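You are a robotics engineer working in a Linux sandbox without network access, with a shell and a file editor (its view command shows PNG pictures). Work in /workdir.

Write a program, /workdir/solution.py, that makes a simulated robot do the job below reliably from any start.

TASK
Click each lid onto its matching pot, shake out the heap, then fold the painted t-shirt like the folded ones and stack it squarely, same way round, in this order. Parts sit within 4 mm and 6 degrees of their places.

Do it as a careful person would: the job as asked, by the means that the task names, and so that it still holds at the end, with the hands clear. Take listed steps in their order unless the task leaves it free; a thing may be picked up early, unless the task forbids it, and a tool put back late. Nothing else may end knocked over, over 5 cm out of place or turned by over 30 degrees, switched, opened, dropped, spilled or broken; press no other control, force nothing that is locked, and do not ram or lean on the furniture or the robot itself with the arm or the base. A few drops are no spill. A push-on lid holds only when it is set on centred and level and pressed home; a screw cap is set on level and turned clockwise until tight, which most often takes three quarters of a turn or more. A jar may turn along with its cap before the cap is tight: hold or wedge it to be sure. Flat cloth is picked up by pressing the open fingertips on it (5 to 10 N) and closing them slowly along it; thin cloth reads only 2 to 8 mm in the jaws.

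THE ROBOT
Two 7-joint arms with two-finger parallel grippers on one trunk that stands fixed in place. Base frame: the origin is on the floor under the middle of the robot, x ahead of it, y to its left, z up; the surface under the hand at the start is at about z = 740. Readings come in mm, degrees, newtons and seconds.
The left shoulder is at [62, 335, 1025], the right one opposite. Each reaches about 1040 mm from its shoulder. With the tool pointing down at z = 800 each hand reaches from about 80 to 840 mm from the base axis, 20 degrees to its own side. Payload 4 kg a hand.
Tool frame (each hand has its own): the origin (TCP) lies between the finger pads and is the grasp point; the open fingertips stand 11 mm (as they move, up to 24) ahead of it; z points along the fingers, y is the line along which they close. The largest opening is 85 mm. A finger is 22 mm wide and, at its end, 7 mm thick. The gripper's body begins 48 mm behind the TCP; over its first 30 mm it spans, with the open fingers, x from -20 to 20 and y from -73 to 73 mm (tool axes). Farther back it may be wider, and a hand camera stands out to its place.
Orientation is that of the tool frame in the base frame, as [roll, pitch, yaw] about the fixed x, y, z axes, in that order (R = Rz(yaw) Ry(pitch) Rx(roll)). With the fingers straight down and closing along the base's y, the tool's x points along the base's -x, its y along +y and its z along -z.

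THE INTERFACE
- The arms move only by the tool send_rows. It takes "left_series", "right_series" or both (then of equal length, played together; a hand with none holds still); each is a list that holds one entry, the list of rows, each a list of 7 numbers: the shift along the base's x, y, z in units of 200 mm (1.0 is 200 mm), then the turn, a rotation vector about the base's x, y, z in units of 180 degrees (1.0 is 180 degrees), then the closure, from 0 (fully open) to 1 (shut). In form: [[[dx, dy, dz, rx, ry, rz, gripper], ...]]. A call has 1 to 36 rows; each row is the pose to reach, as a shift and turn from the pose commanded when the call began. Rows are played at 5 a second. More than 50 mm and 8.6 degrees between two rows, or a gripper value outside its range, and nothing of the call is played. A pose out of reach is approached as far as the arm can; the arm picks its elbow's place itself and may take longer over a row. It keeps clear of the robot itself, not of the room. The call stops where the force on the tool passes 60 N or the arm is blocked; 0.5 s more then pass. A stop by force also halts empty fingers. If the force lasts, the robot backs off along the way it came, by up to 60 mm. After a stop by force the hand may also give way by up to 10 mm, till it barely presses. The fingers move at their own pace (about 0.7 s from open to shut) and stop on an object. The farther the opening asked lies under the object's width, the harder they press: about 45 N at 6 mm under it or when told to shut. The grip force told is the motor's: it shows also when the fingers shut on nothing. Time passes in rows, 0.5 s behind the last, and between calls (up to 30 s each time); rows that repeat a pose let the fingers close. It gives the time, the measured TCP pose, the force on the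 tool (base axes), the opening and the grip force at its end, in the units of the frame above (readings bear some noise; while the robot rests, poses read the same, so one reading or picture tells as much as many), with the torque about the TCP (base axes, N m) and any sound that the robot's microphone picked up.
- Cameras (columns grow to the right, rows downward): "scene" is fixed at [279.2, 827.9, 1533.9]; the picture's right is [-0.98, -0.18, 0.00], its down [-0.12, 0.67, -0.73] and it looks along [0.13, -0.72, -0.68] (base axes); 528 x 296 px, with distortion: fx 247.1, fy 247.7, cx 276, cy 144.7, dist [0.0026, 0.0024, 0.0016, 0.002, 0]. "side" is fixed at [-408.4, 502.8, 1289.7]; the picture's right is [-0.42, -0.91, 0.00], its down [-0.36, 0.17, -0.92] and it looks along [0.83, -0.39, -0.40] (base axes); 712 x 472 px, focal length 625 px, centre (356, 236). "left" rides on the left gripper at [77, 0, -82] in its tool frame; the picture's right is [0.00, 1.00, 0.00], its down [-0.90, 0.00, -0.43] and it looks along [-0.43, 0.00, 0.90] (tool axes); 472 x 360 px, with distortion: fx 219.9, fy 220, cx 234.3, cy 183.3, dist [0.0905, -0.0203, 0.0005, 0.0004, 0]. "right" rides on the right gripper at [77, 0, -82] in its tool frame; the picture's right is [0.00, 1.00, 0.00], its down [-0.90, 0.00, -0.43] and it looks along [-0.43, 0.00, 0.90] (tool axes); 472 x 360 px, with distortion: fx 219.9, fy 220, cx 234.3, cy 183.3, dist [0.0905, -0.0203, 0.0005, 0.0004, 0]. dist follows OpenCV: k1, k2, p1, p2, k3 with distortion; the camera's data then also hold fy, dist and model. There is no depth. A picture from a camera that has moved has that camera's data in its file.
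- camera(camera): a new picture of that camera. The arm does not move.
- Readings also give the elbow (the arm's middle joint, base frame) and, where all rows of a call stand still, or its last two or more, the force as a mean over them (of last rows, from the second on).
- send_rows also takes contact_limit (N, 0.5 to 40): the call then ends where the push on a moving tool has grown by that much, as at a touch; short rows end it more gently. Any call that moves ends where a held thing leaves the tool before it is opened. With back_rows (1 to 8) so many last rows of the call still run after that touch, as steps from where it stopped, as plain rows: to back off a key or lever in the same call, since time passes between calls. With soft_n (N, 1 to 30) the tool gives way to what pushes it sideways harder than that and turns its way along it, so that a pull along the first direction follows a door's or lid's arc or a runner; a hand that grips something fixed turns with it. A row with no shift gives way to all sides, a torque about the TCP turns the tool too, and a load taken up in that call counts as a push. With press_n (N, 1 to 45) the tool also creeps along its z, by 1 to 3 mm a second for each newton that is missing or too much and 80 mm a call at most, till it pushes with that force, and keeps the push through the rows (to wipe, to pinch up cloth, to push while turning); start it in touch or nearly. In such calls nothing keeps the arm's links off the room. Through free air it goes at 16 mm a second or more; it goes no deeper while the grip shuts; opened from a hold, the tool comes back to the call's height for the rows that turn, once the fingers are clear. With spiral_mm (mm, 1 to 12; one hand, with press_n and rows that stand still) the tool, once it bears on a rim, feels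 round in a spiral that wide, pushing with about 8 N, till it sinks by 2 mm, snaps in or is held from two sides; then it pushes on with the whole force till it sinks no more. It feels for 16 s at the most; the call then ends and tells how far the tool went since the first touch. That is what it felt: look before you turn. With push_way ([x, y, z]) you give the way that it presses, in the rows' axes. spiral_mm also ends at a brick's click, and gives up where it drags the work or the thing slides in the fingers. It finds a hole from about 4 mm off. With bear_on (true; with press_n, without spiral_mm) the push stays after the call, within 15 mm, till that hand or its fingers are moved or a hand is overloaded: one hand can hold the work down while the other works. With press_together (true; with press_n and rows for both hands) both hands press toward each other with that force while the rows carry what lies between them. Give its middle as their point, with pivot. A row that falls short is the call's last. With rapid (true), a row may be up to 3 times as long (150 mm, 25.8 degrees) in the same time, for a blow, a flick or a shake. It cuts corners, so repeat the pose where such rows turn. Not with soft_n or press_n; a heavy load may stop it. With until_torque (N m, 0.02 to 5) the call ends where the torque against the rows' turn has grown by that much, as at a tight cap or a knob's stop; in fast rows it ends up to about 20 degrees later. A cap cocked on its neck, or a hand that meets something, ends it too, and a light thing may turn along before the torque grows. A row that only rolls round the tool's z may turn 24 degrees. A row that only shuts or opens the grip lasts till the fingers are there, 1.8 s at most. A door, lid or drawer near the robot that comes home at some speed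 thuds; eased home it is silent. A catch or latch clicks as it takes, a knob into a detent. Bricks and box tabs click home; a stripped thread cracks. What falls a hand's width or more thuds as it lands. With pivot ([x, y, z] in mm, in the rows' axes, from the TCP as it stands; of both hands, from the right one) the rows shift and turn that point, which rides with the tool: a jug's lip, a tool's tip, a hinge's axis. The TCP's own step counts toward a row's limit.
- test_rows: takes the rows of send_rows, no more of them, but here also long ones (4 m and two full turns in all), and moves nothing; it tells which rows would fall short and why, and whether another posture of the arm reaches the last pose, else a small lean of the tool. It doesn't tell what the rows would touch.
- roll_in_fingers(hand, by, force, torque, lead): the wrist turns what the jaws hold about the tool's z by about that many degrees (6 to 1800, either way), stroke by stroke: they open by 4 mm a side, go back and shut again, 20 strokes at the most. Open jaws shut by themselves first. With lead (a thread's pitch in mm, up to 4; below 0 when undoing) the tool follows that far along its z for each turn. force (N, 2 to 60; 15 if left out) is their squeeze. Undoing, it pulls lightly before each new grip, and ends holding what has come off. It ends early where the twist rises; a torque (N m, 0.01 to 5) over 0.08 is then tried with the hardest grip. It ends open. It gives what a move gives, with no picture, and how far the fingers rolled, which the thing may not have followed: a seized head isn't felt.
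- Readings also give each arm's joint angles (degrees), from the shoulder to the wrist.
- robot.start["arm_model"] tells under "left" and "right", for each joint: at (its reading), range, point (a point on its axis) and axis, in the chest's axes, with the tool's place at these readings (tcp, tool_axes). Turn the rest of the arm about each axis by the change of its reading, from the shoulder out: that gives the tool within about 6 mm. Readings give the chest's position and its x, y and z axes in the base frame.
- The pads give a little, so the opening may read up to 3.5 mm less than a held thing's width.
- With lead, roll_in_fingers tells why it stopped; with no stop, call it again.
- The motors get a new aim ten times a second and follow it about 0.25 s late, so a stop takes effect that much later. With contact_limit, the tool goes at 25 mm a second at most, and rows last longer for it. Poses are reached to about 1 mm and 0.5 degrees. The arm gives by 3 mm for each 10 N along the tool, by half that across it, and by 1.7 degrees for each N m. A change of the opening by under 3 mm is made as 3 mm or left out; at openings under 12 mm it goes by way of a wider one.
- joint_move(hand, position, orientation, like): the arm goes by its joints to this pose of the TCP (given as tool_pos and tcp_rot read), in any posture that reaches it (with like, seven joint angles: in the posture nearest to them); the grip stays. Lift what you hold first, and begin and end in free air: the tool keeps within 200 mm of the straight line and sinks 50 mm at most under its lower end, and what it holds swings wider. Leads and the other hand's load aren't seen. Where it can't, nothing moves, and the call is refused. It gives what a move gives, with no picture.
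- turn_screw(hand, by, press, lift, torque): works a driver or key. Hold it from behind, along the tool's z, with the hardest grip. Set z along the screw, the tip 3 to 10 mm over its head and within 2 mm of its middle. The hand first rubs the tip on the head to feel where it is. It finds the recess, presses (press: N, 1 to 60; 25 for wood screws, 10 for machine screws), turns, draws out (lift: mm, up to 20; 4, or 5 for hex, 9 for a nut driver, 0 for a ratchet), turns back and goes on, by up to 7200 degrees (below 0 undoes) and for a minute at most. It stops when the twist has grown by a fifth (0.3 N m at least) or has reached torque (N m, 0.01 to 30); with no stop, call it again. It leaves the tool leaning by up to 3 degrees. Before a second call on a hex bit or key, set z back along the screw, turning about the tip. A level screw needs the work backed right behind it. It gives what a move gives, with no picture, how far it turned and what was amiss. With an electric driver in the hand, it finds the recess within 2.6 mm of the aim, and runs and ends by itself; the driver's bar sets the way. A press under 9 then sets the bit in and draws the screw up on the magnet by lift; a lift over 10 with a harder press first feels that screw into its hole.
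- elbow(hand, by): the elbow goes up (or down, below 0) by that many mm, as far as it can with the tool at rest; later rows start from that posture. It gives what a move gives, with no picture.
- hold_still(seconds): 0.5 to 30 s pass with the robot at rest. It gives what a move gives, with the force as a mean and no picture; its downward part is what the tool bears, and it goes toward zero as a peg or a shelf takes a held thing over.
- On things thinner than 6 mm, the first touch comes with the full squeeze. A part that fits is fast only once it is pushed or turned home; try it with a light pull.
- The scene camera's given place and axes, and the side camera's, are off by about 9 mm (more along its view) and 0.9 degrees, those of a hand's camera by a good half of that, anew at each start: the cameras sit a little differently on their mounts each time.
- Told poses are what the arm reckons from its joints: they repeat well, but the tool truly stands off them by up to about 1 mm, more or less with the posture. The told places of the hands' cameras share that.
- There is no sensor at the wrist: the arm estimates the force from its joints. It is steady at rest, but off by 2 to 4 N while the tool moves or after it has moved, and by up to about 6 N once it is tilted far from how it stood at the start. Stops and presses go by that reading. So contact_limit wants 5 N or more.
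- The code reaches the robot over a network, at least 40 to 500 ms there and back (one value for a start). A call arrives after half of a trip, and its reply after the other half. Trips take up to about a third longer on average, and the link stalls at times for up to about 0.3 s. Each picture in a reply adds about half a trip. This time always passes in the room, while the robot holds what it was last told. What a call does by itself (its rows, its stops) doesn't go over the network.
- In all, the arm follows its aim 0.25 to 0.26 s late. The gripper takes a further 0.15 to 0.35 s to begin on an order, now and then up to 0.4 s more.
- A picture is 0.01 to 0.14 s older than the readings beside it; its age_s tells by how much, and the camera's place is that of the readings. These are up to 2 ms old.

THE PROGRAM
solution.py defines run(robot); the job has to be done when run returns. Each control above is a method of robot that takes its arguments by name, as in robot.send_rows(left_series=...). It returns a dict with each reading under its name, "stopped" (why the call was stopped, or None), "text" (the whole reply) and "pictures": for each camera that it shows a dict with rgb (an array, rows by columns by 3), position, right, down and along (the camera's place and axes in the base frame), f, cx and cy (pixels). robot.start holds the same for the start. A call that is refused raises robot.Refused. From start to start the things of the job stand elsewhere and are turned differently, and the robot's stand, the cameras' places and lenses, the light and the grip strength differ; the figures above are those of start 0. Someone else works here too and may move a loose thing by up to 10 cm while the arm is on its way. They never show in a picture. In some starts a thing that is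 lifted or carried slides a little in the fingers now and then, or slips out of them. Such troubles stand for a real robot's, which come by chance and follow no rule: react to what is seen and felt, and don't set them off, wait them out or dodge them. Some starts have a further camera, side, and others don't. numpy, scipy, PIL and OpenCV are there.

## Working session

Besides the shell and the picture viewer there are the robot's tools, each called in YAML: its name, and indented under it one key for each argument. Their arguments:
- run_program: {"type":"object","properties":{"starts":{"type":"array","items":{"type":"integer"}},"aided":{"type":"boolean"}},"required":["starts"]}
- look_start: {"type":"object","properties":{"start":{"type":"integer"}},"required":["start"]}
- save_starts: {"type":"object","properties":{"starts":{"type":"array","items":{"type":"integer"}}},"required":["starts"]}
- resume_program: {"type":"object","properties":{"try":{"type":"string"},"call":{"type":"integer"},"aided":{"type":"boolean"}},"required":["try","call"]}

Start 0 reads:
t: 0.0
left_tool_pos: [486.0, 396.1, 1033.7]
left_tcp_rot: [-180.0, 0.0, -179.9]
left_force: [0.0, 0.0, 0.0]
left_moment: [0.0, 0.0, 0.0]
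left_finger_gap: 85.2
left_gripper_force: 0.1
left_joint angles: [26.3, 22.0, 51.0, 88.8, -17.3, 77.5, -153.6]
left_elbow: [209.1, 265.1, 1413.1]
right_tool_pos: [375.8, 14.5, 1002.4]
right_tcp_rot: [180.0, 0.0, 180.0]
right_force: [0.0, 0.0, 0.0]
right_moment: [0.0, 0.0, 0.0]
right_finger_gap: 85.2
right_gripper_force: 0.1
right_joint angles: [47.1, 23.7, -0.3, 84.5, 0.2, 71.8, 132.5]
right_elbow: [179.1, -210.0, 1410.1]
chest position: [-0.0, -0.0, 1024.7]
chest axes: [[1.0, 0.0004, 0.0], [-0.0004, 1.0, 0.0], [0.0, 0.0, 1.0]]
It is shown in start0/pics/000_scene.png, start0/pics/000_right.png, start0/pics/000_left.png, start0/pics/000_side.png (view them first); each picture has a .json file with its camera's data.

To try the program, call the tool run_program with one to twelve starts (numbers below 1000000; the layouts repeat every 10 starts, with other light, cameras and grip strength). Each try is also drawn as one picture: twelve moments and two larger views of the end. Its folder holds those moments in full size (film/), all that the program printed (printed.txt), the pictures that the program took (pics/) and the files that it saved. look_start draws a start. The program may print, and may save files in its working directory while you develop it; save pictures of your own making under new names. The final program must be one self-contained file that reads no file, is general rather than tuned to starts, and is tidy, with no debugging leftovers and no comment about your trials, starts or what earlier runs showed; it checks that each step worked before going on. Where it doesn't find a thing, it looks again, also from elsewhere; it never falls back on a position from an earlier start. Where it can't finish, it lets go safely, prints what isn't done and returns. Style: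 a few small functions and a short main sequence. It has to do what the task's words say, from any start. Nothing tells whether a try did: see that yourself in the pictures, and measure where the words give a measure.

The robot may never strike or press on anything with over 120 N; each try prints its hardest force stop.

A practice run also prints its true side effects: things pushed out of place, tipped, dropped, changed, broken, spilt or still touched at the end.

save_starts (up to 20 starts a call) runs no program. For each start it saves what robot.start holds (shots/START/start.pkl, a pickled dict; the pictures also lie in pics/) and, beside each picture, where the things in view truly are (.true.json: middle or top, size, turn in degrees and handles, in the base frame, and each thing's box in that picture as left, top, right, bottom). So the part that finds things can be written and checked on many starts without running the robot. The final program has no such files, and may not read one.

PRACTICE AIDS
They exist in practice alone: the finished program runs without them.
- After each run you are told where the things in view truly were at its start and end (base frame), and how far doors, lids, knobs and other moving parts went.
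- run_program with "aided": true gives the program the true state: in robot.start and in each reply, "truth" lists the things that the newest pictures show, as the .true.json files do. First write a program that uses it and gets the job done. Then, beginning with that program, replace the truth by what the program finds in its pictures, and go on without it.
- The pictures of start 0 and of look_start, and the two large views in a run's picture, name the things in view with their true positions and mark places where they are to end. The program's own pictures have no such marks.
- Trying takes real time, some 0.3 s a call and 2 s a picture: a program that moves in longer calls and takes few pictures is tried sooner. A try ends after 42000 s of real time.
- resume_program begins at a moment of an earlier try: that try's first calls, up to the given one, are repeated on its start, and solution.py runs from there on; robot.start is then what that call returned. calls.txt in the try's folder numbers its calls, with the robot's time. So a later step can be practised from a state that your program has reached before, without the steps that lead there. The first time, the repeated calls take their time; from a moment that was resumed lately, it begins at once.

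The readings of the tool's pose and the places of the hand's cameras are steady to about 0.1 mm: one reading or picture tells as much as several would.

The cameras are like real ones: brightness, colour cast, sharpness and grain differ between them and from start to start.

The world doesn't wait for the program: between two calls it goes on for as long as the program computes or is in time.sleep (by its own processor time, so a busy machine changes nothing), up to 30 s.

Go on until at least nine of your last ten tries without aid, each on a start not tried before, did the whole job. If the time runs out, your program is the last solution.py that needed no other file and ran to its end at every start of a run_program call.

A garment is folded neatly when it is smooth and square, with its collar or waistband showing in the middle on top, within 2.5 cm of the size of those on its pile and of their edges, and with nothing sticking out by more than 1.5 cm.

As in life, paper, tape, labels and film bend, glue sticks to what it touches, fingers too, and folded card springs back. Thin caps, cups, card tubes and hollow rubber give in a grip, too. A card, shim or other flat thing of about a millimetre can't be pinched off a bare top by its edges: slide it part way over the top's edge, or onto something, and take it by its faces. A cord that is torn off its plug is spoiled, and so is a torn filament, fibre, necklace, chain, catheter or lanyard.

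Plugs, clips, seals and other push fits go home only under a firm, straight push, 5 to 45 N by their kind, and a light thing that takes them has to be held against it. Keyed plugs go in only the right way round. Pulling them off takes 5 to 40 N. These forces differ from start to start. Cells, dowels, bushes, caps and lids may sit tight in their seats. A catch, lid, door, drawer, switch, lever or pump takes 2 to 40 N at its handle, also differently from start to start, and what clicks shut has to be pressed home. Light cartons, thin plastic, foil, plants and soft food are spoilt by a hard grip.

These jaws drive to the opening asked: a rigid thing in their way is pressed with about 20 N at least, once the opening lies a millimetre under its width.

```bash
cd /workdir; ls -laR . | head -60; cat start0/pics/*.json | head -150; nproc; free -g; python3 -c "import numpy, scipy, cv2; print(numpy.__version__, scipy.__version__, cv2.__version__)"
```

```text
.:
total 16
drwxr-xr-x  4 agent agent 4096 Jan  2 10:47 .
drwxr-xr-x 22 root  root  4096 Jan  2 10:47 ..
drwxr-xr-x  2 agent agent 4096 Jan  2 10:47 pics
drwxr-xr-x  3 agent agent 4096 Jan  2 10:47 start0

./pics:
total 8
drwxr-xr-x 2 agent agent 4096 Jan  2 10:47 .
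drwxr-xr-x 4 agent agent 4096 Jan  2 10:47 ..

./start0:
total 12
drwxr-xr-x 3 agent agent 4096 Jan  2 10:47 .
drwxr-xr-x 4 agent agent 4096 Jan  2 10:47 ..
drwxr-xr-x 2 agent agent 4096 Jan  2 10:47 pics

./start0/pics:
total 1164
drwxr-xr-x 2 agent agent   4096 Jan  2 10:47 .
drwxr-xr-x 3 agent agent   4096 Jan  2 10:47 ..
-rw-r--r-- 1 agent agent    267 Jan  1  1970 000_left.json
-rw-r--r-- 1 agent agent 216131 Jan  1  1970 000_left.png
-rw-r--r-- 1 agent agent    272 Jan  1  1970 000_right.json
-rw-r--r-- 1 agent agent 247410 Jan  1  1970 000_right.png
-rw-r--r-- 1 agent agent    271 Jan  1  1970 000_scene.json
-rw-r--r-- 1 agent agent 199324 Jan  1  1970 000_scene.png
-rw-r--r-- 1 agent agent    197 Jan  1  1970 000_side.json
-rw-r--r-- 1 agent agent 498387 Jan  1  1970 000_side.png
{"position": [410.2, 395.7, 1116.4], "right": [-0.0005, 1.0, 0.0009], "down": [0.9027, 0.0, 0.4304], "along": [0.4304, 0.001, -0.9027], "f": 219.9, "cx": 234.3, "cy": 183.3, "fy": 220.0, "dist": [0.0905, -0.0203, 0.0005, 0.0004, 0], "model": "radial", "age_s": 0.063}{"position": [298.4, 14.8, 1085.0], "right": [-0.0001, 1.0, -0.0008], "down": [0.9021, 0.0004, 0.4314], "along": [0.4314, -0.0007, -0.9022], "f": 219.9, "cx": 234.3, "cy": 183.3, "fy": 220.0, "dist": [0.0905, -0.0203, 0.0005, 0.0004, 0], "model": "radial", "age_s": 0.082}{"position": [279.2, 827.9, 1533.9], "right": [-0.9841, -0.1778, 0.0], "down": [-0.1215, 0.6726, -0.73], "along": [0.1298, -0.7184, -0.6835], "f": 247.1, "cx": 276.0, "cy": 144.7, "fy": 247.7, "dist": [0.0026, 0.0024, 0.0016, 0.002, 0], "model": "radial", "age_s": 0.089}{"position": [-408.4, 502.8, 1289.7], "right": [-0.4219, -0.9067, 0.0], "down": [-0.3604, 0.1677, -0.9176], "along": [0.832, -0.3871, -0.3975], "f": 625.2, "cx": 356.0, "cy": 236.0, "age_s": 0.068}2
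               total        used        free      shared  buff/cache   available
Mem:               3           0           3           0           0           3
Swap:              0           0           0
2.3.5 1.16.1 4.12.0
```

View /workdir/start0/pics/000_scene.png

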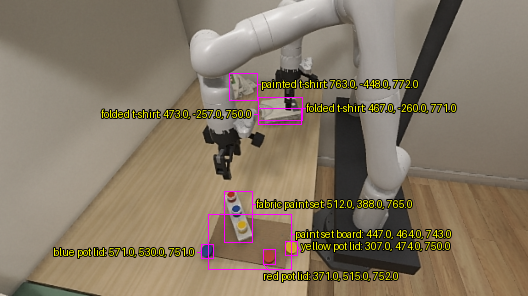

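View /workdir/start0/pics/000_right.png

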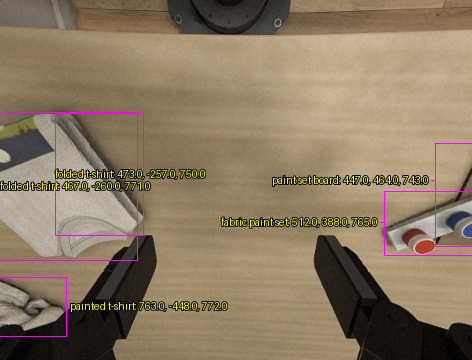

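View /workdir/start0/pics/000_left.png

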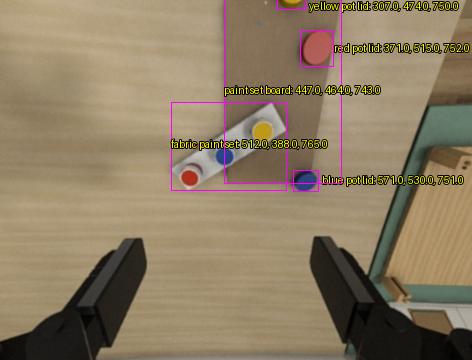

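View /workdir/start0/pics/000_side.png

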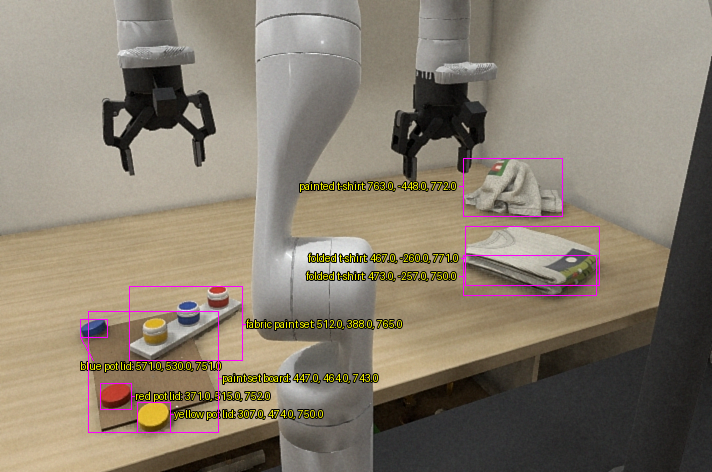

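save_starts:
  starts: [0,1,2,3,4,5,6,7,8,9,10,11,12,13,14,15,16,17,18,19]

```text
shots/0: start.pkl, pics/000_scene.true.json, pics/000_right.true.json, pics/000_left.true.json, pics/000_side.true.json
shots/1: start.pkl, pics/000_scene.true.json, pics/000_right.true.json, pics/000_left.true.json, pics/000_side.true.json
shots/2: start.pkl, pics/000_scene.true.json, pics/000_right.true.json, pics/000_left.true.json, pics/000_side.true.json
shots/3: start.pkl, pics/000_scene.true.json, pics/000_right.true.json, pics/000_left.true.json, pics/000_side.true.json
shots/4: start.pkl, pics/000_scene.true.json, pics/000_right.true.json, pics/000_left.true.json, pics/000_side.true.json
shots/5: start.pkl, pics/000_scene.true.json, pics/000_right.true.json, pics/000_left.true.json, pics/000_side.true.json
shots/6: start.pkl, pics/000_scene.true.json, pics/000_right.true.json, pics/000_left.true.json, pics/000_side.true.json
shots/7: start.pkl, pics/000_scene.true.json, pics/000_right.true.json, pics/000_left.true.json, pics/000_side.true.json
shots/8: start.pkl, pics/000_scene.true.json, pics/000_right.true.json, pics/000_left.true.json, pics/000_side.true.json
shots/9: start.pkl, pics/000_scene.true.json, pics/000_right.true.json, pics/000_left.true.json, pics/000_side.true.json
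shots/10: start.pkl, pics/000_scene.true.json, pics/000_right.true.json, pics/000_left.true.json, pics/000_side.true.json
shots/11: start.pkl, pics/000_scene.true.json, pics/000_right.true.json, pics/000_left.true.json, pics/000_side.true.json
shots/12: start.pkl, pics/000_scene.true.json, pics/000_right.true.json, pics/000_left.true.json, pics/000_side.true.json
shots/13: start.pkl, pics/000_scene.true.json, pics/000_right.true.json, pics/000_left.true.json, pics/000_side.true.json
shots/14: start.pkl, pics/000_scene.true.json, pics/000_right.true.json, pics/000_left.true.json, pics/000_side.true.json
shots/15: start.pkl, pics/000_scene.true.json, pics/000_right.true.json, pics/000_left.true.json, pics/000_side.true.json
shots/16: start.pkl, pics/000_scene.true.json, pics/000_right.true.json, pics/000_left.true.json, pics/000_side.true.json
shots/17: start.pkl, pics/000_scene.true.json, pics/000_right.true.json, pics/000_left.true.json, pics/000_side.true.json
shots/18: start.pkl, pics/000_scene.true.json, pics/000_right.true.json, pics/000_left.true.json, pics/000_side.true.json
shots/19: start.pkl, pics/000_scene.true.json, pics/000_right.true.json, pics/000_left.true.json, pics/000_side.true.json
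```

```bash
cd /workdir; ls -la shots/0 shots/0/pics; for f in shots/0/pics/*.true.json; do echo $f; cat $f; echo; done; python3 -c "
import pickle
d=pickle.load(open('shots/0/start.pkl','rb'))
for k,v in d.items():
    if k!='pictures': print(k, ':', v)
for k,v in d['pictures'].items():
    print(k, {a:(b if a!='rgb' else b.shape) for a,b in v.items()})
"
```

```text
shots/0:
total 2456
drwxr-xr-x  3 agent agent    4096 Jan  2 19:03 .
drwxr-xr-x 22 agent agent    4096 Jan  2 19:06 ..
drwxr-xr-x  2 agent agent    4096 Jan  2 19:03 pics
-rw-r--r--  1 agent agent 2501887 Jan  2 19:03 start.pkl

shots/0/pics:
total 1200
drwxr-xr-x 2 agent agent   4096 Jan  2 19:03 .
drwxr-xr-x 3 agent agent   4096 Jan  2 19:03 ..
-rw-r--r-- 1 agent agent    267 Jan  1  1970 000_left.json
-rw-r--r-- 1 agent agent 216087 Jan  1  1970 000_left.png
-rw-r--r-- 1 agent agent   1533 Jan  1  1970 000_left.true.json
-rw-r--r-- 1 agent agent    272 Jan  1  1970 000_right.json
-rw-r--r-- 1 agent agent 255198 Jan  1  1970 000_right.png
-rw-r--r-- 1 agent agent   1537 Jan  1  1970 000_right.true.json
-rw-r--r-- 1 agent agent    271 Jan  1  1970 000_scene.json
-rw-r--r-- 1 agent agent 192666 Jan  1  1970 000_scene.png
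-rw-r--r-- 1 agent agent   1624 Jan  1  1970 000_scene.true.json
-rw-r--r-- 1 agent agent    197 Jan  1  1970 000_side.json
-rw-r--r-- 1 agent agent 514681 Jan  1  1970 000_side.png
-rw-r--r-- 1 agent agent   1624 Jan  1  1970 000_side.true.json
shots/0/pics/000_left.true.json
{"time_s": 0.0, "things": [{"name": "fabric paint set", "centre": [512.0, 388.0, 765.0], "size": [50.0, 200.0, 43.0], "yaw": 33.0, "tilt": 2, "foot_top_z": [740.0, 791.0], "box": [171, 102, 286, 190]}, {"name": "red pot lid", "centre": [371.0, 515.0, 752.0], "size": [39.0, 38.0, 12.0], "yaw": -156.0, "tilt": 0, "foot_top_z": [746.0, 758.0], "box": [300, 30, 333, 66]}, {"name": "blue pot lid", "centre": [571.0, 530.0, 751.0], "size": [39.0, 38.0, 12.0], "yaw": 100.0, "tilt": 15, "foot_top_z": [738.0, 764.0], "box": [293, 170, 318, 191]}, {"name": "yellow pot lid", "centre": [307.0, 474.0, 750.0], "size": [39.0, 38.0, 12.0], "yaw": 94.0, "tilt": 12, "foot_top_z": [740.0, 761.0], "box": [277, -2, 305, 9]}, {"name": "painted t-shirt", "centre": [763.0, -448.0, 772.0], "corners": [[651.0, -509.0, 748.0], [730.0, -551.0, 742.0], [853.0, -366.0, 743.0], [802.0, -342.0, 744.0]], "top_z": 851.0, "own_corners": [[749.0, -369.0, 741.0], [766.0, -440.0, 741.0], [670.0, -508.0, 741.0], [833.0, -384.0, 741.0]], "lies_open": 0.21, "neck": [750.0, -533.0, 745.0]}, {"name": "paint set board", "centre": [447.0, 464.0, 743.0], "size": [150.0, 260.0, 6.0], "yaw": -90.0, "tilt": 0, "foot_top_z": [740.0, 746.0], "box": [224, -3, 341, 183]}, {"name": "folded t-shirt", "centre": [467.0, -260.0, 771.0], "size": [189.0, 229.0, 21.0], "yaw": -69.0, "tilt": 0, "foot_top_z": [761.0, 782.0]}, {"name": "folded t-shirt", "centre": [473.0, -257.0, 750.0], "size": [189.0, 229.0, 21.0], "yaw": -70.0, "tilt": 0, "foot_top_z": [738.0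, 762.0]}]}
shots/0/pics/000_right.true.json
{"time_s": 0.0, "things": [{"name": "fabric paint set", "centre": [512.0, 388.0, 765.0], "size": [50.0, 200.0, 43.0], "yaw": 33.0, "tilt": 2, "foot_top_z": [740.0, 791.0], "box": [384, 191, 485, 255]}, {"name": "red pot lid", "centre": [371.0, 515.0, 752.0], "size": [39.0, 38.0, 12.0], "yaw": -156.0, "tilt": 0, "foot_top_z": [746.0, 758.0]}, {"name": "blue pot lid", "centre": [571.0, 530.0, 751.0], "size": [39.0, 38.0, 12.0], "yaw": 100.0, "tilt": 15, "foot_top_z": [738.0, 764.0]}, {"name": "yellow pot lid", "centre": [307.0, 474.0, 750.0], "size": [39.0, 38.0, 12.0], "yaw": 94.0, "tilt": 12, "foot_top_z": [740.0, 761.0]}, {"name": "painted t-shirt", "centre": [763.0, -448.0, 772.0], "corners": [[651.0, -509.0, 748.0], [730.0, -551.0, 742.0], [853.0, -366.0, 743.0], [802.0, -342.0, 744.0]], "top_z": 851.0, "own_corners": [[749.0, -369.0, 741.0], [766.0, -440.0, 741.0], [670.0, -508.0, 741.0], [833.0, -384.0, 741.0]], "lies_open": 0.21, "neck": [750.0, -533.0, 745.0], "box": [-18, 277, 66, 336]}, {"name": "paint set board", "centre": [447.0, 464.0, 743.0], "size": [150.0, 260.0, 6.0], "yaw": -90.0, "tilt": 0, "foot_top_z": [740.0, 746.0], "box": [435, 143, 485, 246]}, {"name": "folded t-shirt", "centre": [467.0, -260.0, 771.0], "size": [189.0, 229.0, 21.0], "yaw": -69.0, "tilt": 0, "foot_top_z": [761.0, 782.0], "box": [-16, 112, 137, 260]}, {"name": "folded t-shirt", "centre": [473.0, -257.0, 750.0], "size": [189.0, 229.0, 21.0], "yaw": -70.0, "tilt": 0, "foot_top_z": [738.0, 762.0], "box": [55, 113, 143, 235]}]}
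shots/0/pics/000_scene.true.json
{"time_s": 0.0, "things": [{"name": "fabric paint set", "centre": [512.0, 388.0, 765.0], "size": [50.0, 200.0, 43.0], "yaw": 33.0, "tilt": 2, "foot_top_z": [740.0, 791.0], "box": [224, 191, 252, 242]}, {"name": "red pot lid", "centre": [371.0, 515.0, 752.0], "size": [39.0, 38.0, 12.0], "yaw": -156.0, "tilt": 0, "foot_top_z": [746.0, 758.0], "box": [263, 249, 275, 264]}, {"name": "blue pot lid", "centre": [571.0, 530.0, 751.0], "size": [39.0, 38.0, 12.0], "yaw": 100.0, "tilt": 15, "foot_top_z": [738.0, 764.0], "box": [201, 244, 213, 258]}, {"name": "yellow pot lid", "centre": [307.0, 474.0, 750.0], "size": [39.0, 38.0, 12.0], "yaw": 94.0, "tilt": 12, "foot_top_z": [740.0, 761.0], "box": [285, 241, 297, 255]}, {"name": "painted t-shirt", "centre": [763.0, -448.0, 772.0], "corners": [[651.0, -509.0, 748.0], [730.0, -551.0, 742.0], [853.0, -366.0, 743.0], [802.0, -342.0, 744.0]], "top_z": 851.0, "own_corners": [[749.0, -369.0, 741.0], [766.0, -440.0, 741.0], [670.0, -508.0, 741.0], [833.0, -384.0, 741.0]], "lies_open": 0.21, "neck": [750.0, -533.0, 745.0], "box": [229, 73, 257, 100]}, {"name": "paint set board", "centre": [447.0, 464.0, 743.0], "size": [150.0, 260.0, 6.0], "yaw": -90.0, "tilt": 0, "foot_top_z": [740.0, 746.0], "box": [208, 214, 291, 269]}, {"name": "folded t-shirt", "centre": [467.0, -260.0, 771.0], "size": [189.0, 229.0, 21.0], "yaw": -69.0, "tilt": 0, "foot_top_z": [761.0, 782.0], "box": [258, 97, 302, 120]}, {"name": "folded t-shirt", "centre": [473.0, -257.0, 750.0], "size": [189.0, 229.0, 21.0], "yaw": -70.0, "tilt": 0, "foot_top_z": [738.0, 762.0], "box": [258, 108, 301, 124]}]}
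shots/0/pics/000_side.true.json
{"time_s": 0.0, "things": [{"name": "fabric paint set", "centre": [512.0, 388.0, 765.0], "size": [50.0, 200.0, 43.0], "yaw": 33.0, "tilt": 2, "foot_top_z": [740.0, 791.0], "box": [129, 286, 242, 360]}, {"name": "red pot lid", "centre": [371.0, 515.0, 752.0], "size": [39.0, 38.0, 12.0], "yaw": -156.0, "tilt": 0, "foot_top_z": [746.0, 758.0], "box": [100, 383, 131, 409]}, {"name": "blue pot lid", "centre": [571.0, 530.0, 751.0], "size": [39.0, 38.0, 12.0], "yaw": 100.0, "tilt": 15, "foot_top_z": [738.0, 764.0], "box": [80, 319, 107, 337]}, {"name": "yellow pot lid", "centre": [307.0, 474.0, 750.0], "size": [39.0, 38.0, 12.0], "yaw": 94.0, "tilt": 12, "foot_top_z": [740.0, 761.0], "box": [137, 402, 170, 432]}, {"name": "painted t-shirt", "centre": [763.0, -448.0, 772.0], "corners": [[651.0, -509.0, 748.0], [730.0, -551.0, 742.0], [853.0, -366.0, 743.0], [802.0, -342.0, 744.0]], "top_z": 851.0, "own_corners": [[749.0, -369.0, 741.0], [766.0, -440.0, 741.0], [670.0, -508.0, 741.0], [833.0, -384.0, 741.0]], "lies_open": 0.21, "neck": [750.0, -533.0, 745.0], "box": [463, 158, 562, 216]}, {"name": "paint set board", "centre": [447.0, 464.0, 743.0], "size": [150.0, 260.0, 6.0], "yaw": -90.0, "tilt": 0, "foot_top_z": [740.0, 746.0], "box": [88, 311, 218, 432]}, {"name": "folded t-shirt", "centre": [467.0, -260.0, 771.0], "size": [189.0, 229.0, 21.0], "yaw": -69.0, "tilt": 0, "foot_top_z": [761.0, 782.0], "box": [465, 226, 599, 285]}, {"name": "folded t-shirt", "centre": [473.0, -257.0, 750.0], "size": [189.0, 229.0, 21.0], "yaw": -70.0, "tilt": 0, "foot_top_z": [738.0, 762.0], "box": [463, 255, 596, 295]}]}
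stopped : None
text : t: 0.0
left_tool_pos: [486.0, 396.1, 1033.7]
left_tcp_rot: [-180.0, 0.0, -179.9]
left_force: [0.0, 0.0, 0.0]
left_moment: [0.0, 0.0, 0.0]
left_finger_gap: 85.2
left_gripper_force: 0.1
left_joint angles: [26.3, 22.0, 51.0, 88.8, -17.3, 77.5, -153.6]
left_elbow: [209.1, 265.1, 1413.1]
right_tool_pos: [375.8, 14.5, 1002.4]
right_tcp_rot: [180.0, 0.0, 180.0]
right_force: [0.0, 0.0, 0.0]
right_moment: [0.0, 0.0, 0.0]
right_finger_gap: 85.2
right_gripper_force: 0.1
right_joint angles: [47.1, 23.7, -0.3, 84.5, 0.2, 71.8, 132.5]
right_elbow: [179.1, -210.0, 1410.1]
chest position: [-0.0, -0.0, 1024.7]
chest axes: [[1.0, 0.0004, 0.0], [-0.0004, 1.0, 0.0], [0.0, 0.0, 1.0]]
t : 0.0
left_tool_pos : [486.0, 396.1, 1033.7]
left_tcp_rot : [-180.0, 0.0, -179.9]
left_force : [0.0, 0.0, 0.0]
left_moment : [0.0, 0.0, 0.0]
left_finger_gap : 85.2
left_gripper_force : 0.1
left_joint angles : [26.3, 22.0, 51.0, 88.8, -17.3, 77.5, -153.6]
left_elbow : [209.1, 265.1, 1413.1]
right_tool_pos : [375.8, 14.5, 1002.4]
right_tcp_rot : [180.0, 0.0, 180.0]
right_force : [0.0, 0.0, 0.0]
right_moment : [0.0, 0.0, 0.0]
right_finger_gap : 85.2
right_gripper_force : 0.1
right_joint angles : [47.1, 23.7, -0.3, 84.5, 0.2, 71.8, 132.5]
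right_elbow : [179.1, -210.0, 1410.1]
chest position : [-0.0, -0.0, 1024.7]
chest axes : [[1.0, 0.0004, 0.0], [-0.0004, 1.0, 0.0], [0.0, 0.0, 1.0]]
arm_model : {'left': {'at': [26.28, 22.02, 50.98, 88.76, -17.31, 77.54, -153.62], 'range': [[-175.0, 175.0], [-126.0, 126.0], [-175.0, 175.0], [2.0, 145.0], [-175.0, 175.0], [-117.0, 117.0], [-175.0, 175.0]], 'point': [[60.0, 330.0, -128.4], [62.4, 334.8, 0.0], [135.9, 305.6, 195.0], [209.0, 265.0, 388.2], [393.6, 350.0, 341.3], [486.3, 395.8, 318.5], [486.3, 395.8, 151.0]], 'axis': [[0.0, 0.0, -1.0], [0.4428, 0.8966, 0.0], [0.3362, -0.166, 0.927], [-0.367, 0.8834, 0.2913], [0.8744, 0.4345, -0.216], [-0.4448, 0.8956, 0.0009], [-0.0006, 0.0007, -1.0]], 'slides': [False, False, False, False, False, False, False], 'tcp': [486.2, 395.9, 9.0], 'tool_axes': [[-1.0, -0.0006, 0.0006], [-0.0006, 1.0, 0.0007], [-0.0006, 0.0007, -1.0]]}, 'right': {'at': [47.11, 23.69, -0.32, 84.52, 0.17, 71.83, 132.55], 'range': [[-175.0, 175.0], [-126.0, 126.0], [-175.0, 175.0], [2.0, 145.0], [-175.0, 175.0], [-117.0, 117.0], [-175.0, 175.0]], 'point': [[60.0, -330.0, -128.4], [63.9, -333.7, 0.0], [126.1, -276.1, 192.7], [179.0, -209.8, 385.3], [308.2, -59.7, 320.2], [376.1, 14.5, 287.1], [376.0, 14.5, 119.7]], 'axis': [[0.0, 0.0, 1.0], [-0.7326, 0.6806, 0.0], [-0.2734, -0.2943, -0.9158], [-0.7361, 0.6769, 0.0022], [-0.6425, -0.6997, 0.3124], [-0.7367, 0.6762, -0.0007], [-0.0001, 0.0009, 1.0]], 'slides': [False, False, False, False, False, False, False], 'tcp': [376.0, 14.4, -22.4], 'tool_axes': [[-1.0, 0.0, -0.0001], [0.0, 1.0, -0.0009], [0.0001, -0.0009, -1.0]]}}
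scene {'position': array([ 279.2,  827.9, 1533.9]), 'right': array([-0.9841, -0.1778,  0.    ]), 'down': array([-0.1215,  0.6726, -0.73  ]), 'along': array([ 0.1298, -0.7184, -0.6835]), 'f': 247.1, 'cx': 276.0, 'cy': 144.7, 'fy': 247.7, 'dist': array([0.0026, 0.0024, 0.0016, 0.002 , 0.    ]), 'model': 'radial', 'age_s': 0.089, 'rgb': (296, 528, 3)}
right {'position': array([ 298.4,   14.8, 1085. ]), 'right': array([-1.e-04,  1.e+00, -8.e-04]), 'down': array([9.021e-01, 4.000e-04, 4.314e-01]), 'along': array([ 4.314e-01, -7.000e-04, -9.022e-01]), 'f': 219.9, 'cx': 234.3, 'cy': 183.3, 'fy': 220.0, 'dist': array([ 0.0905, -0.0203,  0.0005,  0.0004,  0.    ]), 'model': 'radial', 'age_s': 0.082, 'rgb': (360, 472, 3)}
left {'position': array([ 410.2,  395.7, 1116.4]), 'right': array([-5.e-04,  1.e+00,  9.e-04]), 'down': array([0.9027, 0.    , 0.4304]), 'along': array([ 0.4304,  0.001 , -0.9027]), 'f': 219.9, 'cx': 234.3, 'cy': 183.3, 'fy': 220.0, 'dist': array([ 0.0905, -0.0203,  0.0005,  0.0004,  0.    ]), 'model': 'radial', 'age_s': 0.063, 'rgb': (360, 472, 3)}
side {'position': array([-408.4,  502.8, 1289.7]), 'right': array([-0.4219, -0.9067,  0.    ]), 'down': array([-0.3604,  0.1677, -0.9176]), 'along': array([ 0.832 , -0.3871, -0.3975]), 'f': 625.2, 'cx': 356.0, 'cy': 236.0, 'age_s': 0.068, 'rgb': (472, 712, 3)}
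```

```bash
cd /workdir; mkdir -p tmp; cat > tools.py <<'E'
import pickle, json, numpy as np, cv2, glob, os
def load(s): return pickle.load(open(f'/workdir/shots/{s}/start.pkl','rb'))
def truth(s):
    out={}
    f=f'/workdir/shots/{s}/pics/000_scene.true.json'
    return json.load(open(f))['things']
def save(name,im): cv2.imwrite('/workdir/tmp/'+name, im[...,::-1] if im.ndim==3 else im)
def tile(ims,cols,labels=None):
    h=max(i.shape[0] for i in ims); w=max(i.shape[1] for i in ims)
    rows=(len(ims)+cols-1)//cols
    o=np.zeros((rows*h,cols*w,3),np.uint8)
    for k,i in enumerate(ims):
        if i.ndim==2: i=np.dstack([i]*3)
        i=np.ascontiguousarray(i).copy()
        if labels: cv2.putText(i,str(labels[k]),(4,16),0,0.55,(255,0,255),2)
        o[k//cols*h:k//cols*h+i.shape[0],k%cols*w:k%cols*w+i.shape[1]]=i
    return o
E
python3 -c "
from tools import *
for s in range(20):
    d=load(s)
    print('=====',s,d['left_tool_pos'],d['right_tool_pos'],d['left_tcp_rot'],d['right_tcp_rot'],d['chest position'],d['chest axes'][0])
    if s<12:
      for k,v in d['pictures'].items(): print('   ',k,v['position'],v['along'],v['f'],v['rgb'].shape)
      for t in truth(s):
        t.pop('box',None); print('  ',*[f'{v}' if k=='name' else f'{k}={v}' for k,v in t.items() if k not in ('corners',)])
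" > tmp/o.txt; sed 's/\.0\b//g' tmp/o.txt | cut -c1-260
python3 -c "
from tools import *
D=[load(s) for s in range(20)]
save('scenes.png',tile([d['pictures']['scene']['rgb'] for d in D[:10]],3,list(range(10))))
save('sides.png',tile([d['pictures']['side']['rgb'] for d in D[:10] if 'side' in d['pictures']],3,list(range(10))))
"
```

```text
===== 0 [486, 396.1, 1033.7] [375.8, 14.5, 1002.4] [-180, 0, -179.9] [180, 0, 180] [-0, -0, 1024.7] [1, 0.0004, 0]
    scene [ 279.2  827.9 1533.9] [ 0.1298 -0.7184 -0.6835] 247.1 (296, 528, 3)
    right [ 298.4   14.8 1085. ] [ 4.314e-01 -7.000e-04 -9.022e-01] 219.9 (360, 472, 3)
    left [ 410.2  395.7 1116.4] [ 0.4304  0.001  -0.9027] 219.9 (360, 472, 3)
    side [-408.4  502.8 1289.7] [ 0.832  -0.3871 -0.3975] 625.2 (472, 712, 3)
   fabric paint set centre=[512, 388, 765] size=[50, 200, 43] yaw=33 tilt=2 foot_top_z=[740, 791]
   red pot lid centre=[371, 515, 752] size=[39, 38, 12] yaw=-156 tilt=0 foot_top_z=[746, 758]
   blue pot lid centre=[571, 530, 751] size=[39, 38, 12] yaw=100 tilt=15 foot_top_z=[738, 764]
   yellow pot lid centre=[307, 474, 750] size=[39, 38, 12] yaw=94 tilt=12 foot_top_z=[740, 761]
   painted t-shirt centre=[763, -448, 772] top_z=851 own_corners=[[749, -369, 741], [766, -440, 741], [670, -508, 741], [833, -384, 741]] lies_open=0.21 neck=[750, -533, 745]
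   paint set board centre=[447, 464, 743] size=[150, 260, 6] yaw=-90 tilt=0 foot_top_z=[740, 746]
   folded t-shirt centre=[467, -260, 771] size=[189, 229, 21] yaw=-69 tilt=0 foot_top_z=[761, 782]
   folded t-shirt centre=[473, -257, 750] size=[189, 229, 21] yaw=-70 tilt=0 foot_top_z=[738, 762]
===== 1 [472.6, 412.3, 1058.7] [376, -15.8, 1098.8] [179.9, -0.1, -180] [179.9, 0, 179.9] [0.1, 0.2, 1024.7] [1, 0, 0]
    scene [ 644.8 1471.6 1912.4] [-0.1421 -0.7956 -0.5889] 411.8 (296, 528, 3)
    right [ 298.4  -15.8 1181.3] [ 4.304e-01 -4.000e-04 -9.026e-01] 219.9 (360, 472, 3)
    left [ 396.6  411.9 1141.3] [ 4.295e-01  3.000e-04 -9.031e-01] 219.9 (360, 472, 3)
    side [  66.9  933.5 1081.7] [ 0.4108 -0.8702 -0.272 ] 573 (472, 712, 3)
   fabric paint set centre=[405, 348, 766] size=[50, 200, 43] yaw=-75 tilt=4 foot_top_z=[740, 792]
   red pot lid centre=[428, 469, 752] size=[39, 38, 12] yaw=-96 tilt=0 foot_top_z=[746, 758]
   blue pot lid centre=[532, 447, 752] size=[39, 38, 12] yaw=-60 tilt=0 foot_top_z=[746, 758]
   yellow pot lid centre=[369, 519, 750] size=[39, 38, 12] yaw=-30 tilt=12 foot_top_z=[739, 761]
   painted t-shirt centre=[785, -483, 772] top_z=851 own_corners=[[814, -409, 741], [791, -478, 741], [675, -486, 741], [878, -465, 741]] lies_open=0.2 neck=[729, -549, 745]
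   paint set board centre=[424, 427, 743] size=[150, 260, 6] yaw=-96 tilt=0 foot_top_z=[740, 746]
===== 2 [415.2, 351.4, 1087.8] [375.6, 23.5, 1042.2] [179.9, 0.1, -179.9] [-180, 0, -180] [-0.1, 0, 1024.9] [1, 0, 0]
    scene [ 768.1  817.5 1490.7] [-0.3875 -0.6648 -0.6387] 291.7 (296, 528, 3)
    right [ 298.    23.7 1124.7] [ 4.311e-01  4.000e-04 -9.023e-01] 219.9 (360, 472, 3)
    left [ 339.2  350.8 1170.3] [ 0.4323  0.0017 -0.9017] 219.9 (360, 472, 3)
    side [-353.3  617.2 1361.5] [ 0.744  -0.4663 -0.4785] 546.6 (472, 712, 3)
   fabric paint set centre=[403, 384, 765] size=[50, 200, 43] yaw=85 tilt=9 foot_top_z=[740, 791]
   red pot lid centre=[376, 485, 752] size=[39, 38, 12] yaw=-81 tilt=0 foot_top_z=[746, 758]
   blue pot lid centre=[527, 504, 752] size=[39, 38, 12] yaw=-13 tilt=0 foot_top_z=[746, 758]
   yellow pot lid centre=[297, 556, 751] size=[39, 38, 12] yaw=-143 tilt=15 foot_top_z=[738, 764]
   painted t-shirt centre=[709, -428, 772] top_z=851 own_corners=[[694, -350, 741], [711, -421, 741], [617, -490, 741], [778, -363, 741]] lies_open=0.21 neck=[697, -514, 745]
   folded t-shirt centre=[418, -217, 771] size=[189, 229, 21] yaw=-100 tilt=0 foot_top_z=[761, 782]
   paint set board centre=[400, 472, 743] size=[150, 260, 6] yaw=-92 tilt=0 foot_top_z=[740, 746]
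   folded t-shirt centre=[424, -224, 750] size=[189, 229, 21] yaw=-101 tilt=0 foot_top_z=[738, 762]
===== 3 [458.9, 426.9, 1083.6] [376.2, -10, 1016.8] [-180, -0.1, -180] [180, 0, -179.9] [-0.1, -0.1, 1024.8] [1, 0.0004, 0]
    scene [  77.4  801.  1461.1] [ 0.3655 -0.6964 -0.6176] 258.3 (296, 528, 3)
    right [ 298.5  -10.3 1099.4] [ 4.314e-01  7.000e-04 -9.022e-01] 219.9 (360, 472, 3)
    left [ 382.9  426.8 1166. ] [ 4.301e-01  1.000e-04 -9.028e-01] 219.9 (360, 472, 3)
    side [ 765.2 1294.5 1240.2] [-0.2967 -0.9092 -0.2922] 648.4 (472, 712, 3)
   fabric paint set centre=[382, 341, 766] size=[50, 200, 43] yaw=108 tilt=5 foot_top_z=[740, 792]
   red pot lid centre=[438, 432, 752] size=[39, 38, 12] yaw=-177 tilt=0 foot_top_z=[746, 758]
   blue pot lid centre=[509, 488, 752] size=[39, 38, 12] yaw=-63 tilt=0 foot_top_z=[746, 758]
   yellow pot lid centre=[324, 489, 752] size=[39, 38, 12] yaw=38 tilt=0 foot_top_z=[746, 758]
   painted t-shirt centre=[796, -523, 772] top_z=851 own_corners=[[796, -444, 741], [800, -517, 741], [695, -567, 741], [876, -473, 741]] lies_open=0.21 neck=[769, -606, 745]
   paint set board centre=[430, 428, 743] size=[150, 260, 6] yaw=-83 tilt=0 foot_top_z=[740, 746]
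   folded t-shirt centre=[464, -335, 771] size=[189, 229, 21] yaw=-96 tilt=0 foot_top_z=[761, 782]
   folded t-shirt centre=[471, -340, 750] size=[189, 229, 21] yaw=-97 tilt=0 foot_top_z=[738, 762]
===== 4 [501.6, 376.6, 1085.4] [450, -93.7, 1099.8] [-180, 0, 180] [179.9, 0, -180] [-0, 0, 1024.8] [1, 0, 0]
    scene [ -86.6 1034.4 2229.8] [ 0.3782 -0.5376 -0.7536] 411.7 (296, 528, 3)
    right [ 372.5  -93.6 1182.2] [ 4.311e-01  3.000e-04 -9.022e-01] 219.9 (360, 472, 3)
    left [ 425.5  376.2 1167.9] [ 4.314e-01 -3.000e-04 -9.022e-01] 219.9 (360, 472, 3)
    side [ 517.7  918.4 1229.4] [-0.1607 -0.8872 -0.4324] 493.2 (472, 712, 3)
   fabric paint set centre=[431, 342, 766] size=[50, 200, 43] yaw=69 tilt=5 foot_top_z=[740, 793]
   red pot lid centre=[415, 469, 752] size=[39, 38, 12] yaw=-22 tilt=0 foot_top_z=[746, 758]
   blue pot lid centre=[555, 448, 751] size=[39, 38, 12] yaw=-12 tilt=15 foot_top_z=[739, 763]
   yellow pot lid centre=[311, 443, 752] size=[39, 38, 12] yaw=-111 tilt=0 foot_top_z=[746, 758]
   painted t-shirt centre=[788, -467, 772] top_z=851 own_corners=[[784, -388, 741], [792, -460, 741], [690, -516, 741], [865, -412, 741]] lies_open=0.21 neck=[766, -551, 745]
   paint set board centre=[420, 408, 743] size=[150, 260, 6] yaw=-88 tilt=0 foot_top_z=[740, 746]
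   folded t-shirt centre=[421, -374, 771] size=[189, 229, 21] yaw=-100 tilt=0 foot_top_z=[761, 782]
   folded t-shirt centre=[427, -381, 750] size=[189, 229, 21] yaw=-102 tilt=0 foot_top_z=[738, 762]
===== 5 [494.6, 385.6, 1032.5] [373.3, -44.3, 1066.5] [-180, 0, 180] [-180, 0, -180] [0.2, -0, 1024.9] [1, 0, 0]
    scene [ 508.7 1121.6 1678.9] [-0.0757 -0.7914 -0.6066] 367.9 (296, 528, 3)
    right [ 296.   -44.2 1149.1] [ 4.308e-01  9.000e-04 -9.024e-01] 219.9 (360, 472, 3)
    left [ 418.6  385.2 1115. ] [ 0.4321  0.001  -0.9018] 219.9 (360, 472, 3)
    side [ 866.6  873.4 1100.7] [-0.48   -0.8339 -0.2723] 607.6 (472, 712, 3)
   fabric paint set centre=[576, 406, 765] size=[50, 200, 43] yaw=3 tilt=6 foot_top_z=[740, 791]
   red pot lid centre=[421, 425, 752] size=[39, 38, 12] yaw=-23 tilt=0 foot_top_z=[746, 758]
   blue pot lid centre=[403, 356, 752] size=[39, 38, 12] yaw=-156 tilt=0 foot_top_z=[746, 758]
   yellow pot lid centre=[329, 413, 752] size=[39, 38, 12] yaw=-136 tilt=0 foot_top_z=[746, 758]
   painted t-shirt centre=[742, -481, 772] top_z=851 own_corners=[[706, -410, 741], [742, -473, 741], [671, -566, 741], [791, -400, 741]] lies_open=0.21 neck=[754, -567, 745]
   paint set board centre=[436, 419, 743] size=[150, 260, 6] yaw=-89 tilt=0 foot_top_z=[740, 746]
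   folded t-shirt centre=[476, -361, 771] size=[189, 229, 21] yaw=-96 tilt=0 foot_top_z=[761, 782]
===== 6 [537.8, 551.3, 1034.2] [375.8, -0.1, 1068.9] [-180, 0, -180] [180, -0.1, 179.8] [0.1, -0, 1024.9] [1, 0, 0]
    scene [-413.1  590.9 1877.2] [ 0.6335 -0.2897 -0.7174] 411.8 (296, 528, 3)
    right [2.9840e+02 3.0000e-01 1.1515e+03] [ 4.290e-01 -4.000e-04 -9.034e-01] 219.9 (360, 472, 3)
    left [ 461.8  551.2 1116.5] [ 0.4296 -0.     -0.903 ] 219.9 (360, 472, 3)
    side [ 315.6  944.5 1310.6] [ 0.0854 -0.864  -0.4962] 459.2 (472, 712, 3)
   fabric paint set centre=[419, 365, 767] size=[50, 200, 43] yaw=-78 tilt=0 foot_top_z=[746, 789]
   red pot lid centre=[316, 443, 752] size=[39, 38, 12] yaw=-77 tilt=0 foot_top_z=[746, 758]
   blue pot lid centre=[563, 496, 752] size=[39, 38, 12] yaw=39 tilt=0 foot_top_z=[746, 758]
   yellow pot lid centre=[374, 503, 750] size=[39, 38, 12] yaw=90 tilt=12 foot_top_z=[739, 761]
   painted t-shirt centre=[739, -455, 772] top_z=851 own_corners=[[766, -381, 741], [745, -451, 741], [629, -463, 741], [832, -434, 741]] lies_open=0.21 neck=[686, -524, 745]
   paint set board centre=[446, 430, 743] size=[150, 260, 6] yaw=-79 tilt=0 foot_top_z=[740, 746]
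   gift tray centre=[665, 795, 772] size=[238, 306, 65] yaw=-90 tilt=0 foot_top_z=[740, 805]
   folded t-shirt centre=[466, -316, 771] size=[189, 229, 21] yaw=-98 tilt=0 foot_top_z=[761, 782]
===== 7 [463.9, 282.3, 1070.7] [375.6, -28.1, 1002.9] [179.8, 0, -179.9] [-180, 0.2, -179.8] [-0, -0, 1024.7] [1, 0.0004, 0]
    scene [ 611.5  729.4 1538.5] [-0.2736 -0.6739 -0.6863] 272 (296, 528, 3)
    right [ 297.9  -28.4 1085.1] [ 0.434   0.0012 -0.901 ] 219.9 (360, 472, 3)
    left [ 388.1  281.6 1153.3] [ 0.4307  0.003  -0.9025] 219.9 (360, 472, 3)
    side [ -76.2  801.2 1193.3] [ 0.556  -0.7216 -0.4125] 606.5 (472, 712, 3)
   fabric paint set centre=[370, 303, 767] size=[50, 200, 43] yaw=-80 tilt=0 foot_top_z=[746, 789]
   red pot lid centre=[394, 451, 752] size=[39, 38, 12] yaw=-75 tilt=18 foot_top_z=[738, 765]
   blue pot lid centre=[486, 403, 752] size=[39, 38, 12] yaw=7 tilt=0 foot_top_z=[746, 758]
   yellow pot lid centre=[324, 451, 752] size=[39, 38, 12] yaw=46 tilt=0 foot_top_z=[746, 758]
   painted t-shirt centre=[704, -542, 772] top_z=851 own_corners=[[674, -468, 741], [705, -534, 741], [627, -620, 741], [759, -465, 741]] lies_open=0.2 neck=[710, -628, 745]
   paint set board centre=[385, 374, 743] size=[150, 260, 6] yaw=-95 tilt=0 foot_top_z=[740, 746]
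   folded t-shirt centre=[382, -369, 771] size=[189, 229, 21] yaw=-62 tilt=0 foot_top_z=[761, 782]
   folded t-shirt centre=[387, -370, 750] size=[189, 229, 21] yaw=-63 tilt=0 foot_top_z=[738, 762]
===== 8 [442.4, 444.2, 1065.8] [375.2, 23.8, 1075.9] [180, 0, 180] [179.9, 0, -179.9] [0.1, 0, 1025] [1, 0.0004, 0]
    scene [ 689.6  886.7 1580.1] [-0.2298 -0.6518 -0.7227] 254.5 (296, 528, 3)
    right [ 297.8   23.7 1158.6] [ 0.429   0.0023 -0.9033] 219.9 (360, 472, 3)
    left [ 366.3  444.3 1148.3] [ 0.4292  0.0012 -0.9032] 219.9 (360, 472, 3)
    side [ 402.7 1122.4 1086. ] [ 0.0349 -0.9584 -0.2832] 559.1 (472, 712, 3)
   fabric paint set centre=[612, 497, 766] size=[50, 200, 43] yaw=-106 tilt=4 foot_top_z=[740, 793]
   red pot lid centre=[494, 651, 752] size=[39, 38, 12] yaw=8 tilt=17 foot_top_z=[739, 764]
   blue pot lid centre=[421, 517, 752] size=[39, 38, 12] yaw=-52 tilt=0 foot_top_z=[746, 758]
   yellow pot lid centre=[391, 604, 751] size=[39, 38, 12] yaw=60 tilt=16 foot_top_z=[738, 765]
   painted t-shirt centre=[781, -290, 772] top_z=851 own_corners=[[790, -211, 741], [786, -284, 741], [675, -322, 741], [866, -250, 741]] lies_open=0.2 neck=[744, -369, 745]
   paint set board centre=[526, 573, 743] size=[150, 260, 6] yaw=-90 tilt=0 foot_top_z=[740, 746]
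   folded t-shirt centre=[495, -204, 771] size=[189, 229, 21] yaw=-84 tilt=0 foot_top_z=[761, 782]
   folded t-shirt centre=[504, -198, 750] size=[189, 229, 21] yaw=-85 tilt=0 foot_top_z=[738, 762]
===== 9 [508.9, 367.7, 1040.3] [375.4, -23.4, 1039.5] [179.9, 0.1, -180] [-180, 0, -179.9] [0, 0.1, 1024.8] [1, 0.0004, 0]
    scene [ 346.5  963.  1854.1] [ 0.0198 -0.6963 -0.7175] 327.1 (296, 528, 3)
    right [ 297.8  -23.  1122.1] [ 4.305e-01 -5.000e-04 -9.026e-01] 219.9 (360, 472, 3)
    left [ 432.8  367.2 1122.8] [ 4.321e-01  6.000e-04 -9.019e-01] 219.9 (360, 472, 3)
    side [  81.6  842.7 1321.9] [ 0.2948 -0.8064 -0.5126] 440.9 (472, 712, 3)
   fabric paint set centre=[409, 353, 767] size=[50, 200, 43] yaw=-92 tilt=0 foot_top_z=[746, 789]
   red pot lid centre=[448, 431, 752] size=[39, 38, 12] yaw=-9 tilt=0 foot_top_z=[746, 758]
   blue pot lid centre=[534, 406, 752] size=[39, 38, 12] yaw=179 tilt=0 foot_top_z=[746, 758]
   yellow pot lid centre=[279, 454, 751] size=[39, 38, 12] yaw=107 tilt=14 foot_top_z=[738, 763]
   painted t-shirt centre=[688, -504, 772] top_z=851 own_corners=[[655, -432, 741], [689, -497, 741], [614, -586, 741], [740, -425, 741]] lies_open=0.21 neck=[697, -590, 745]
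   paint set board centre=[411, 388, 743] size=[150, 260, 6] yaw=-92 tilt=0 foot_top_z=[740, 746]
   folded t-shirt centre=[390, -312, 771] size=[189, 229, 21] yaw=-97 tilt=0 foot_top_z=[761, 782]
   folded t-shirt centre=[396, -318, 750] size=[189, 229, 21] yaw=-98 tilt=0 foot_top_z=[738, 762]
===== 10 [532.2, 439.4, 1038] [537.9, -78.2, 1011.2] [180, 0, 180] [-180, 0, 180] [0.1, 0.1, 1025] [1, 0, 0]
    scene [-189.5  596.8 1515.7] [ 0.639  -0.4638 -0.6136] 302.9 (296, 528, 3)
    right [ 460.4  -78.1 1093.7] [ 4.306e-01  4.000e-04 -9.025e-01] 219.9 (360, 472, 3)
    left [ 456.3  439.2 1120.6] [ 0.4296 -0.     -0.903 ] 219.9 (360, 472, 3)
    side [ 895.4  854.3 1263.2] [-0.474  -0.7483 -0.4641] 499.2 (472, 712, 3)
   fabric paint set centre=[512, 387, 765] size=[50, 200, 43] yaw=33 tilt=2 foot_top_z=[740, 791]
   red pot lid centre=[371, 515, 752] size=[39, 38, 12] yaw=-156 tilt=0 foot_top_z=[746, 758]
   blue pot lid centre=[571, 530, 751] size=[39, 38, 12] yaw=100 tilt=15 foot_top_z=[738, 764]
   yellow pot lid centre=[307, 474, 750] size=[39, 38, 12] yaw=94 tilt=12 foot_top_z=[740, 761]
   painted t-shirt centre=[763, -448, 772] top_z=851 own_corners=[[749, -370, 741], [765, -441, 741], [670, -508, 741], [833, -385, 741]] lies_open=0.21 neck=[750, -534, 745]
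   paint set board centre=[447, 464, 743] size=[150, 260, 6] yaw=-90 tilt=0 foot_top_z=[740, 746]
   folded t-shirt centre=[467, -260, 771] size=[189, 229, 21] yaw=-69 tilt=0 foot_top_z=[761, 782]
   folded t-shirt centre=[473, -258, 750] size=[189, 229, 21] yaw=-70 tilt=0 foot_top_z=[738, 762]
===== 11 [479.1, 405.1, 1035.1] [375, -33, 1016.3] [-180, 0, 180] [180, 0, -180] [0.1, -0.1, 1024.8] [1, 0.0004, 0]
    scene [ 650.3  777.8 2063.4] [-0.1711 -0.5281 -0.8318] 329.7 (296, 528, 3)
    right [ 297.6  -32.8 1098.8] [ 4.299e-01  5.000e-04 -9.028e-01] 219.9 (360, 472, 3)
    left [ 402.8  404.8 1117.7] [ 0.4304  0.0014 -0.9026] 219.9 (360, 472, 3)
    side [ 950.4  885.9 1094.4] [-0.5441 -0.8027 -0.2444] 578.3 (472, 712, 3)
   fabric paint set centre=[405, 348, 766] size=[50, 200, 43] yaw=-75 tilt=4 foot_top_z=[740, 792]
   red pot lid centre=[428, 469, 752] size=[39, 38, 12] yaw=-96 tilt=0 foot_top_z=[746, 758]
   blue pot lid centre=[531, 447, 752] size=[39, 38, 12] yaw=-60 tilt=0 foot_top_z=[746, 758]
   yellow pot lid centre=[369, 519, 750] size=[39, 38, 12] yaw=-30 tilt=12 foot_top_z=[739, 761]
   painted t-shirt centre=[785, -482, 772] top_z=851 own_corners=[[815, -409, 741], [792, -478, 741], [675, -486, 741], [878, -465, 741]] lies_open=0.2 neck=[730, -549, 745]
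   paint set board centre=[424, 427, 743] size=[150, 260, 6] yaw=-96 tilt=0 foot_top_z=[740, 746]
   folded t-shirt centre=[449, -346, 771] size=[189, 229, 21] yaw=-72 tilt=0 foot_top_z=[761, 782]
   folded t-shirt centre=[455, -341, 750] size=[189, 229, 21] yaw=-73 tilt=0 foot_top_z=[738, 762]
===== 12 [440.8, 411.5, 1108.5] [375.8, 13, 1076.5] [180, 0.1, 180] [-180, 0, -180] [-0.1, 0, 1024.9] [1, 0, 0]
===== 13 [476.9, 407.2, 1071.4] [374.9, -29.9, 1031.9] [180, 0, 180] [-180, 0, 180] [-0.1, 0.1, 1024.8] [1, 0.0004, 0]
===== 14 [478.9, 405.1, 1055.1] [531.7, -110.5, 1014.5] [180, 0, 180] [180, 0, 180] [-0.2, -0, 1024.7] [1, 0, 0]
===== 15 [478.8, 404.9, 1063.9] [374.5, -38.9, 1034.8] [180, 0, 180] [180, 0, 179.9] [-0.1, -0.2, 1024.7] [1, 0, 0]
===== 16 [523.1, 540.6, 1006.7] [374.3, -38.4, 1100.6] [-179.9, 0.1, 180] [179.9, -0.2, -179.9] [-0.1, 0.1, 1024.8] [1, 0.0004, 0]
===== 17 [477.8, 405.6, 1002.7] [445.1, -117.1, 1072.9] [-180, 0, -180] [-180, 0, 180] [-0, -0.1, 1024.9] [1, 0, 0]
===== 18 [443.7, 608.1, 1081.9] [376, -1.5, 1060.3] [180, 0, 180] [-180, 0, -180] [0.1, -0.1, 1024.8] [1, 0, 0]
===== 19 [528.7, 452, 1046.8] [375.6, -24.5, 1042.4] [179.9, 0, 180] [-180, 0, 180] [-0.1, -0, 1024.9] [1, 0.0004, 0]
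```

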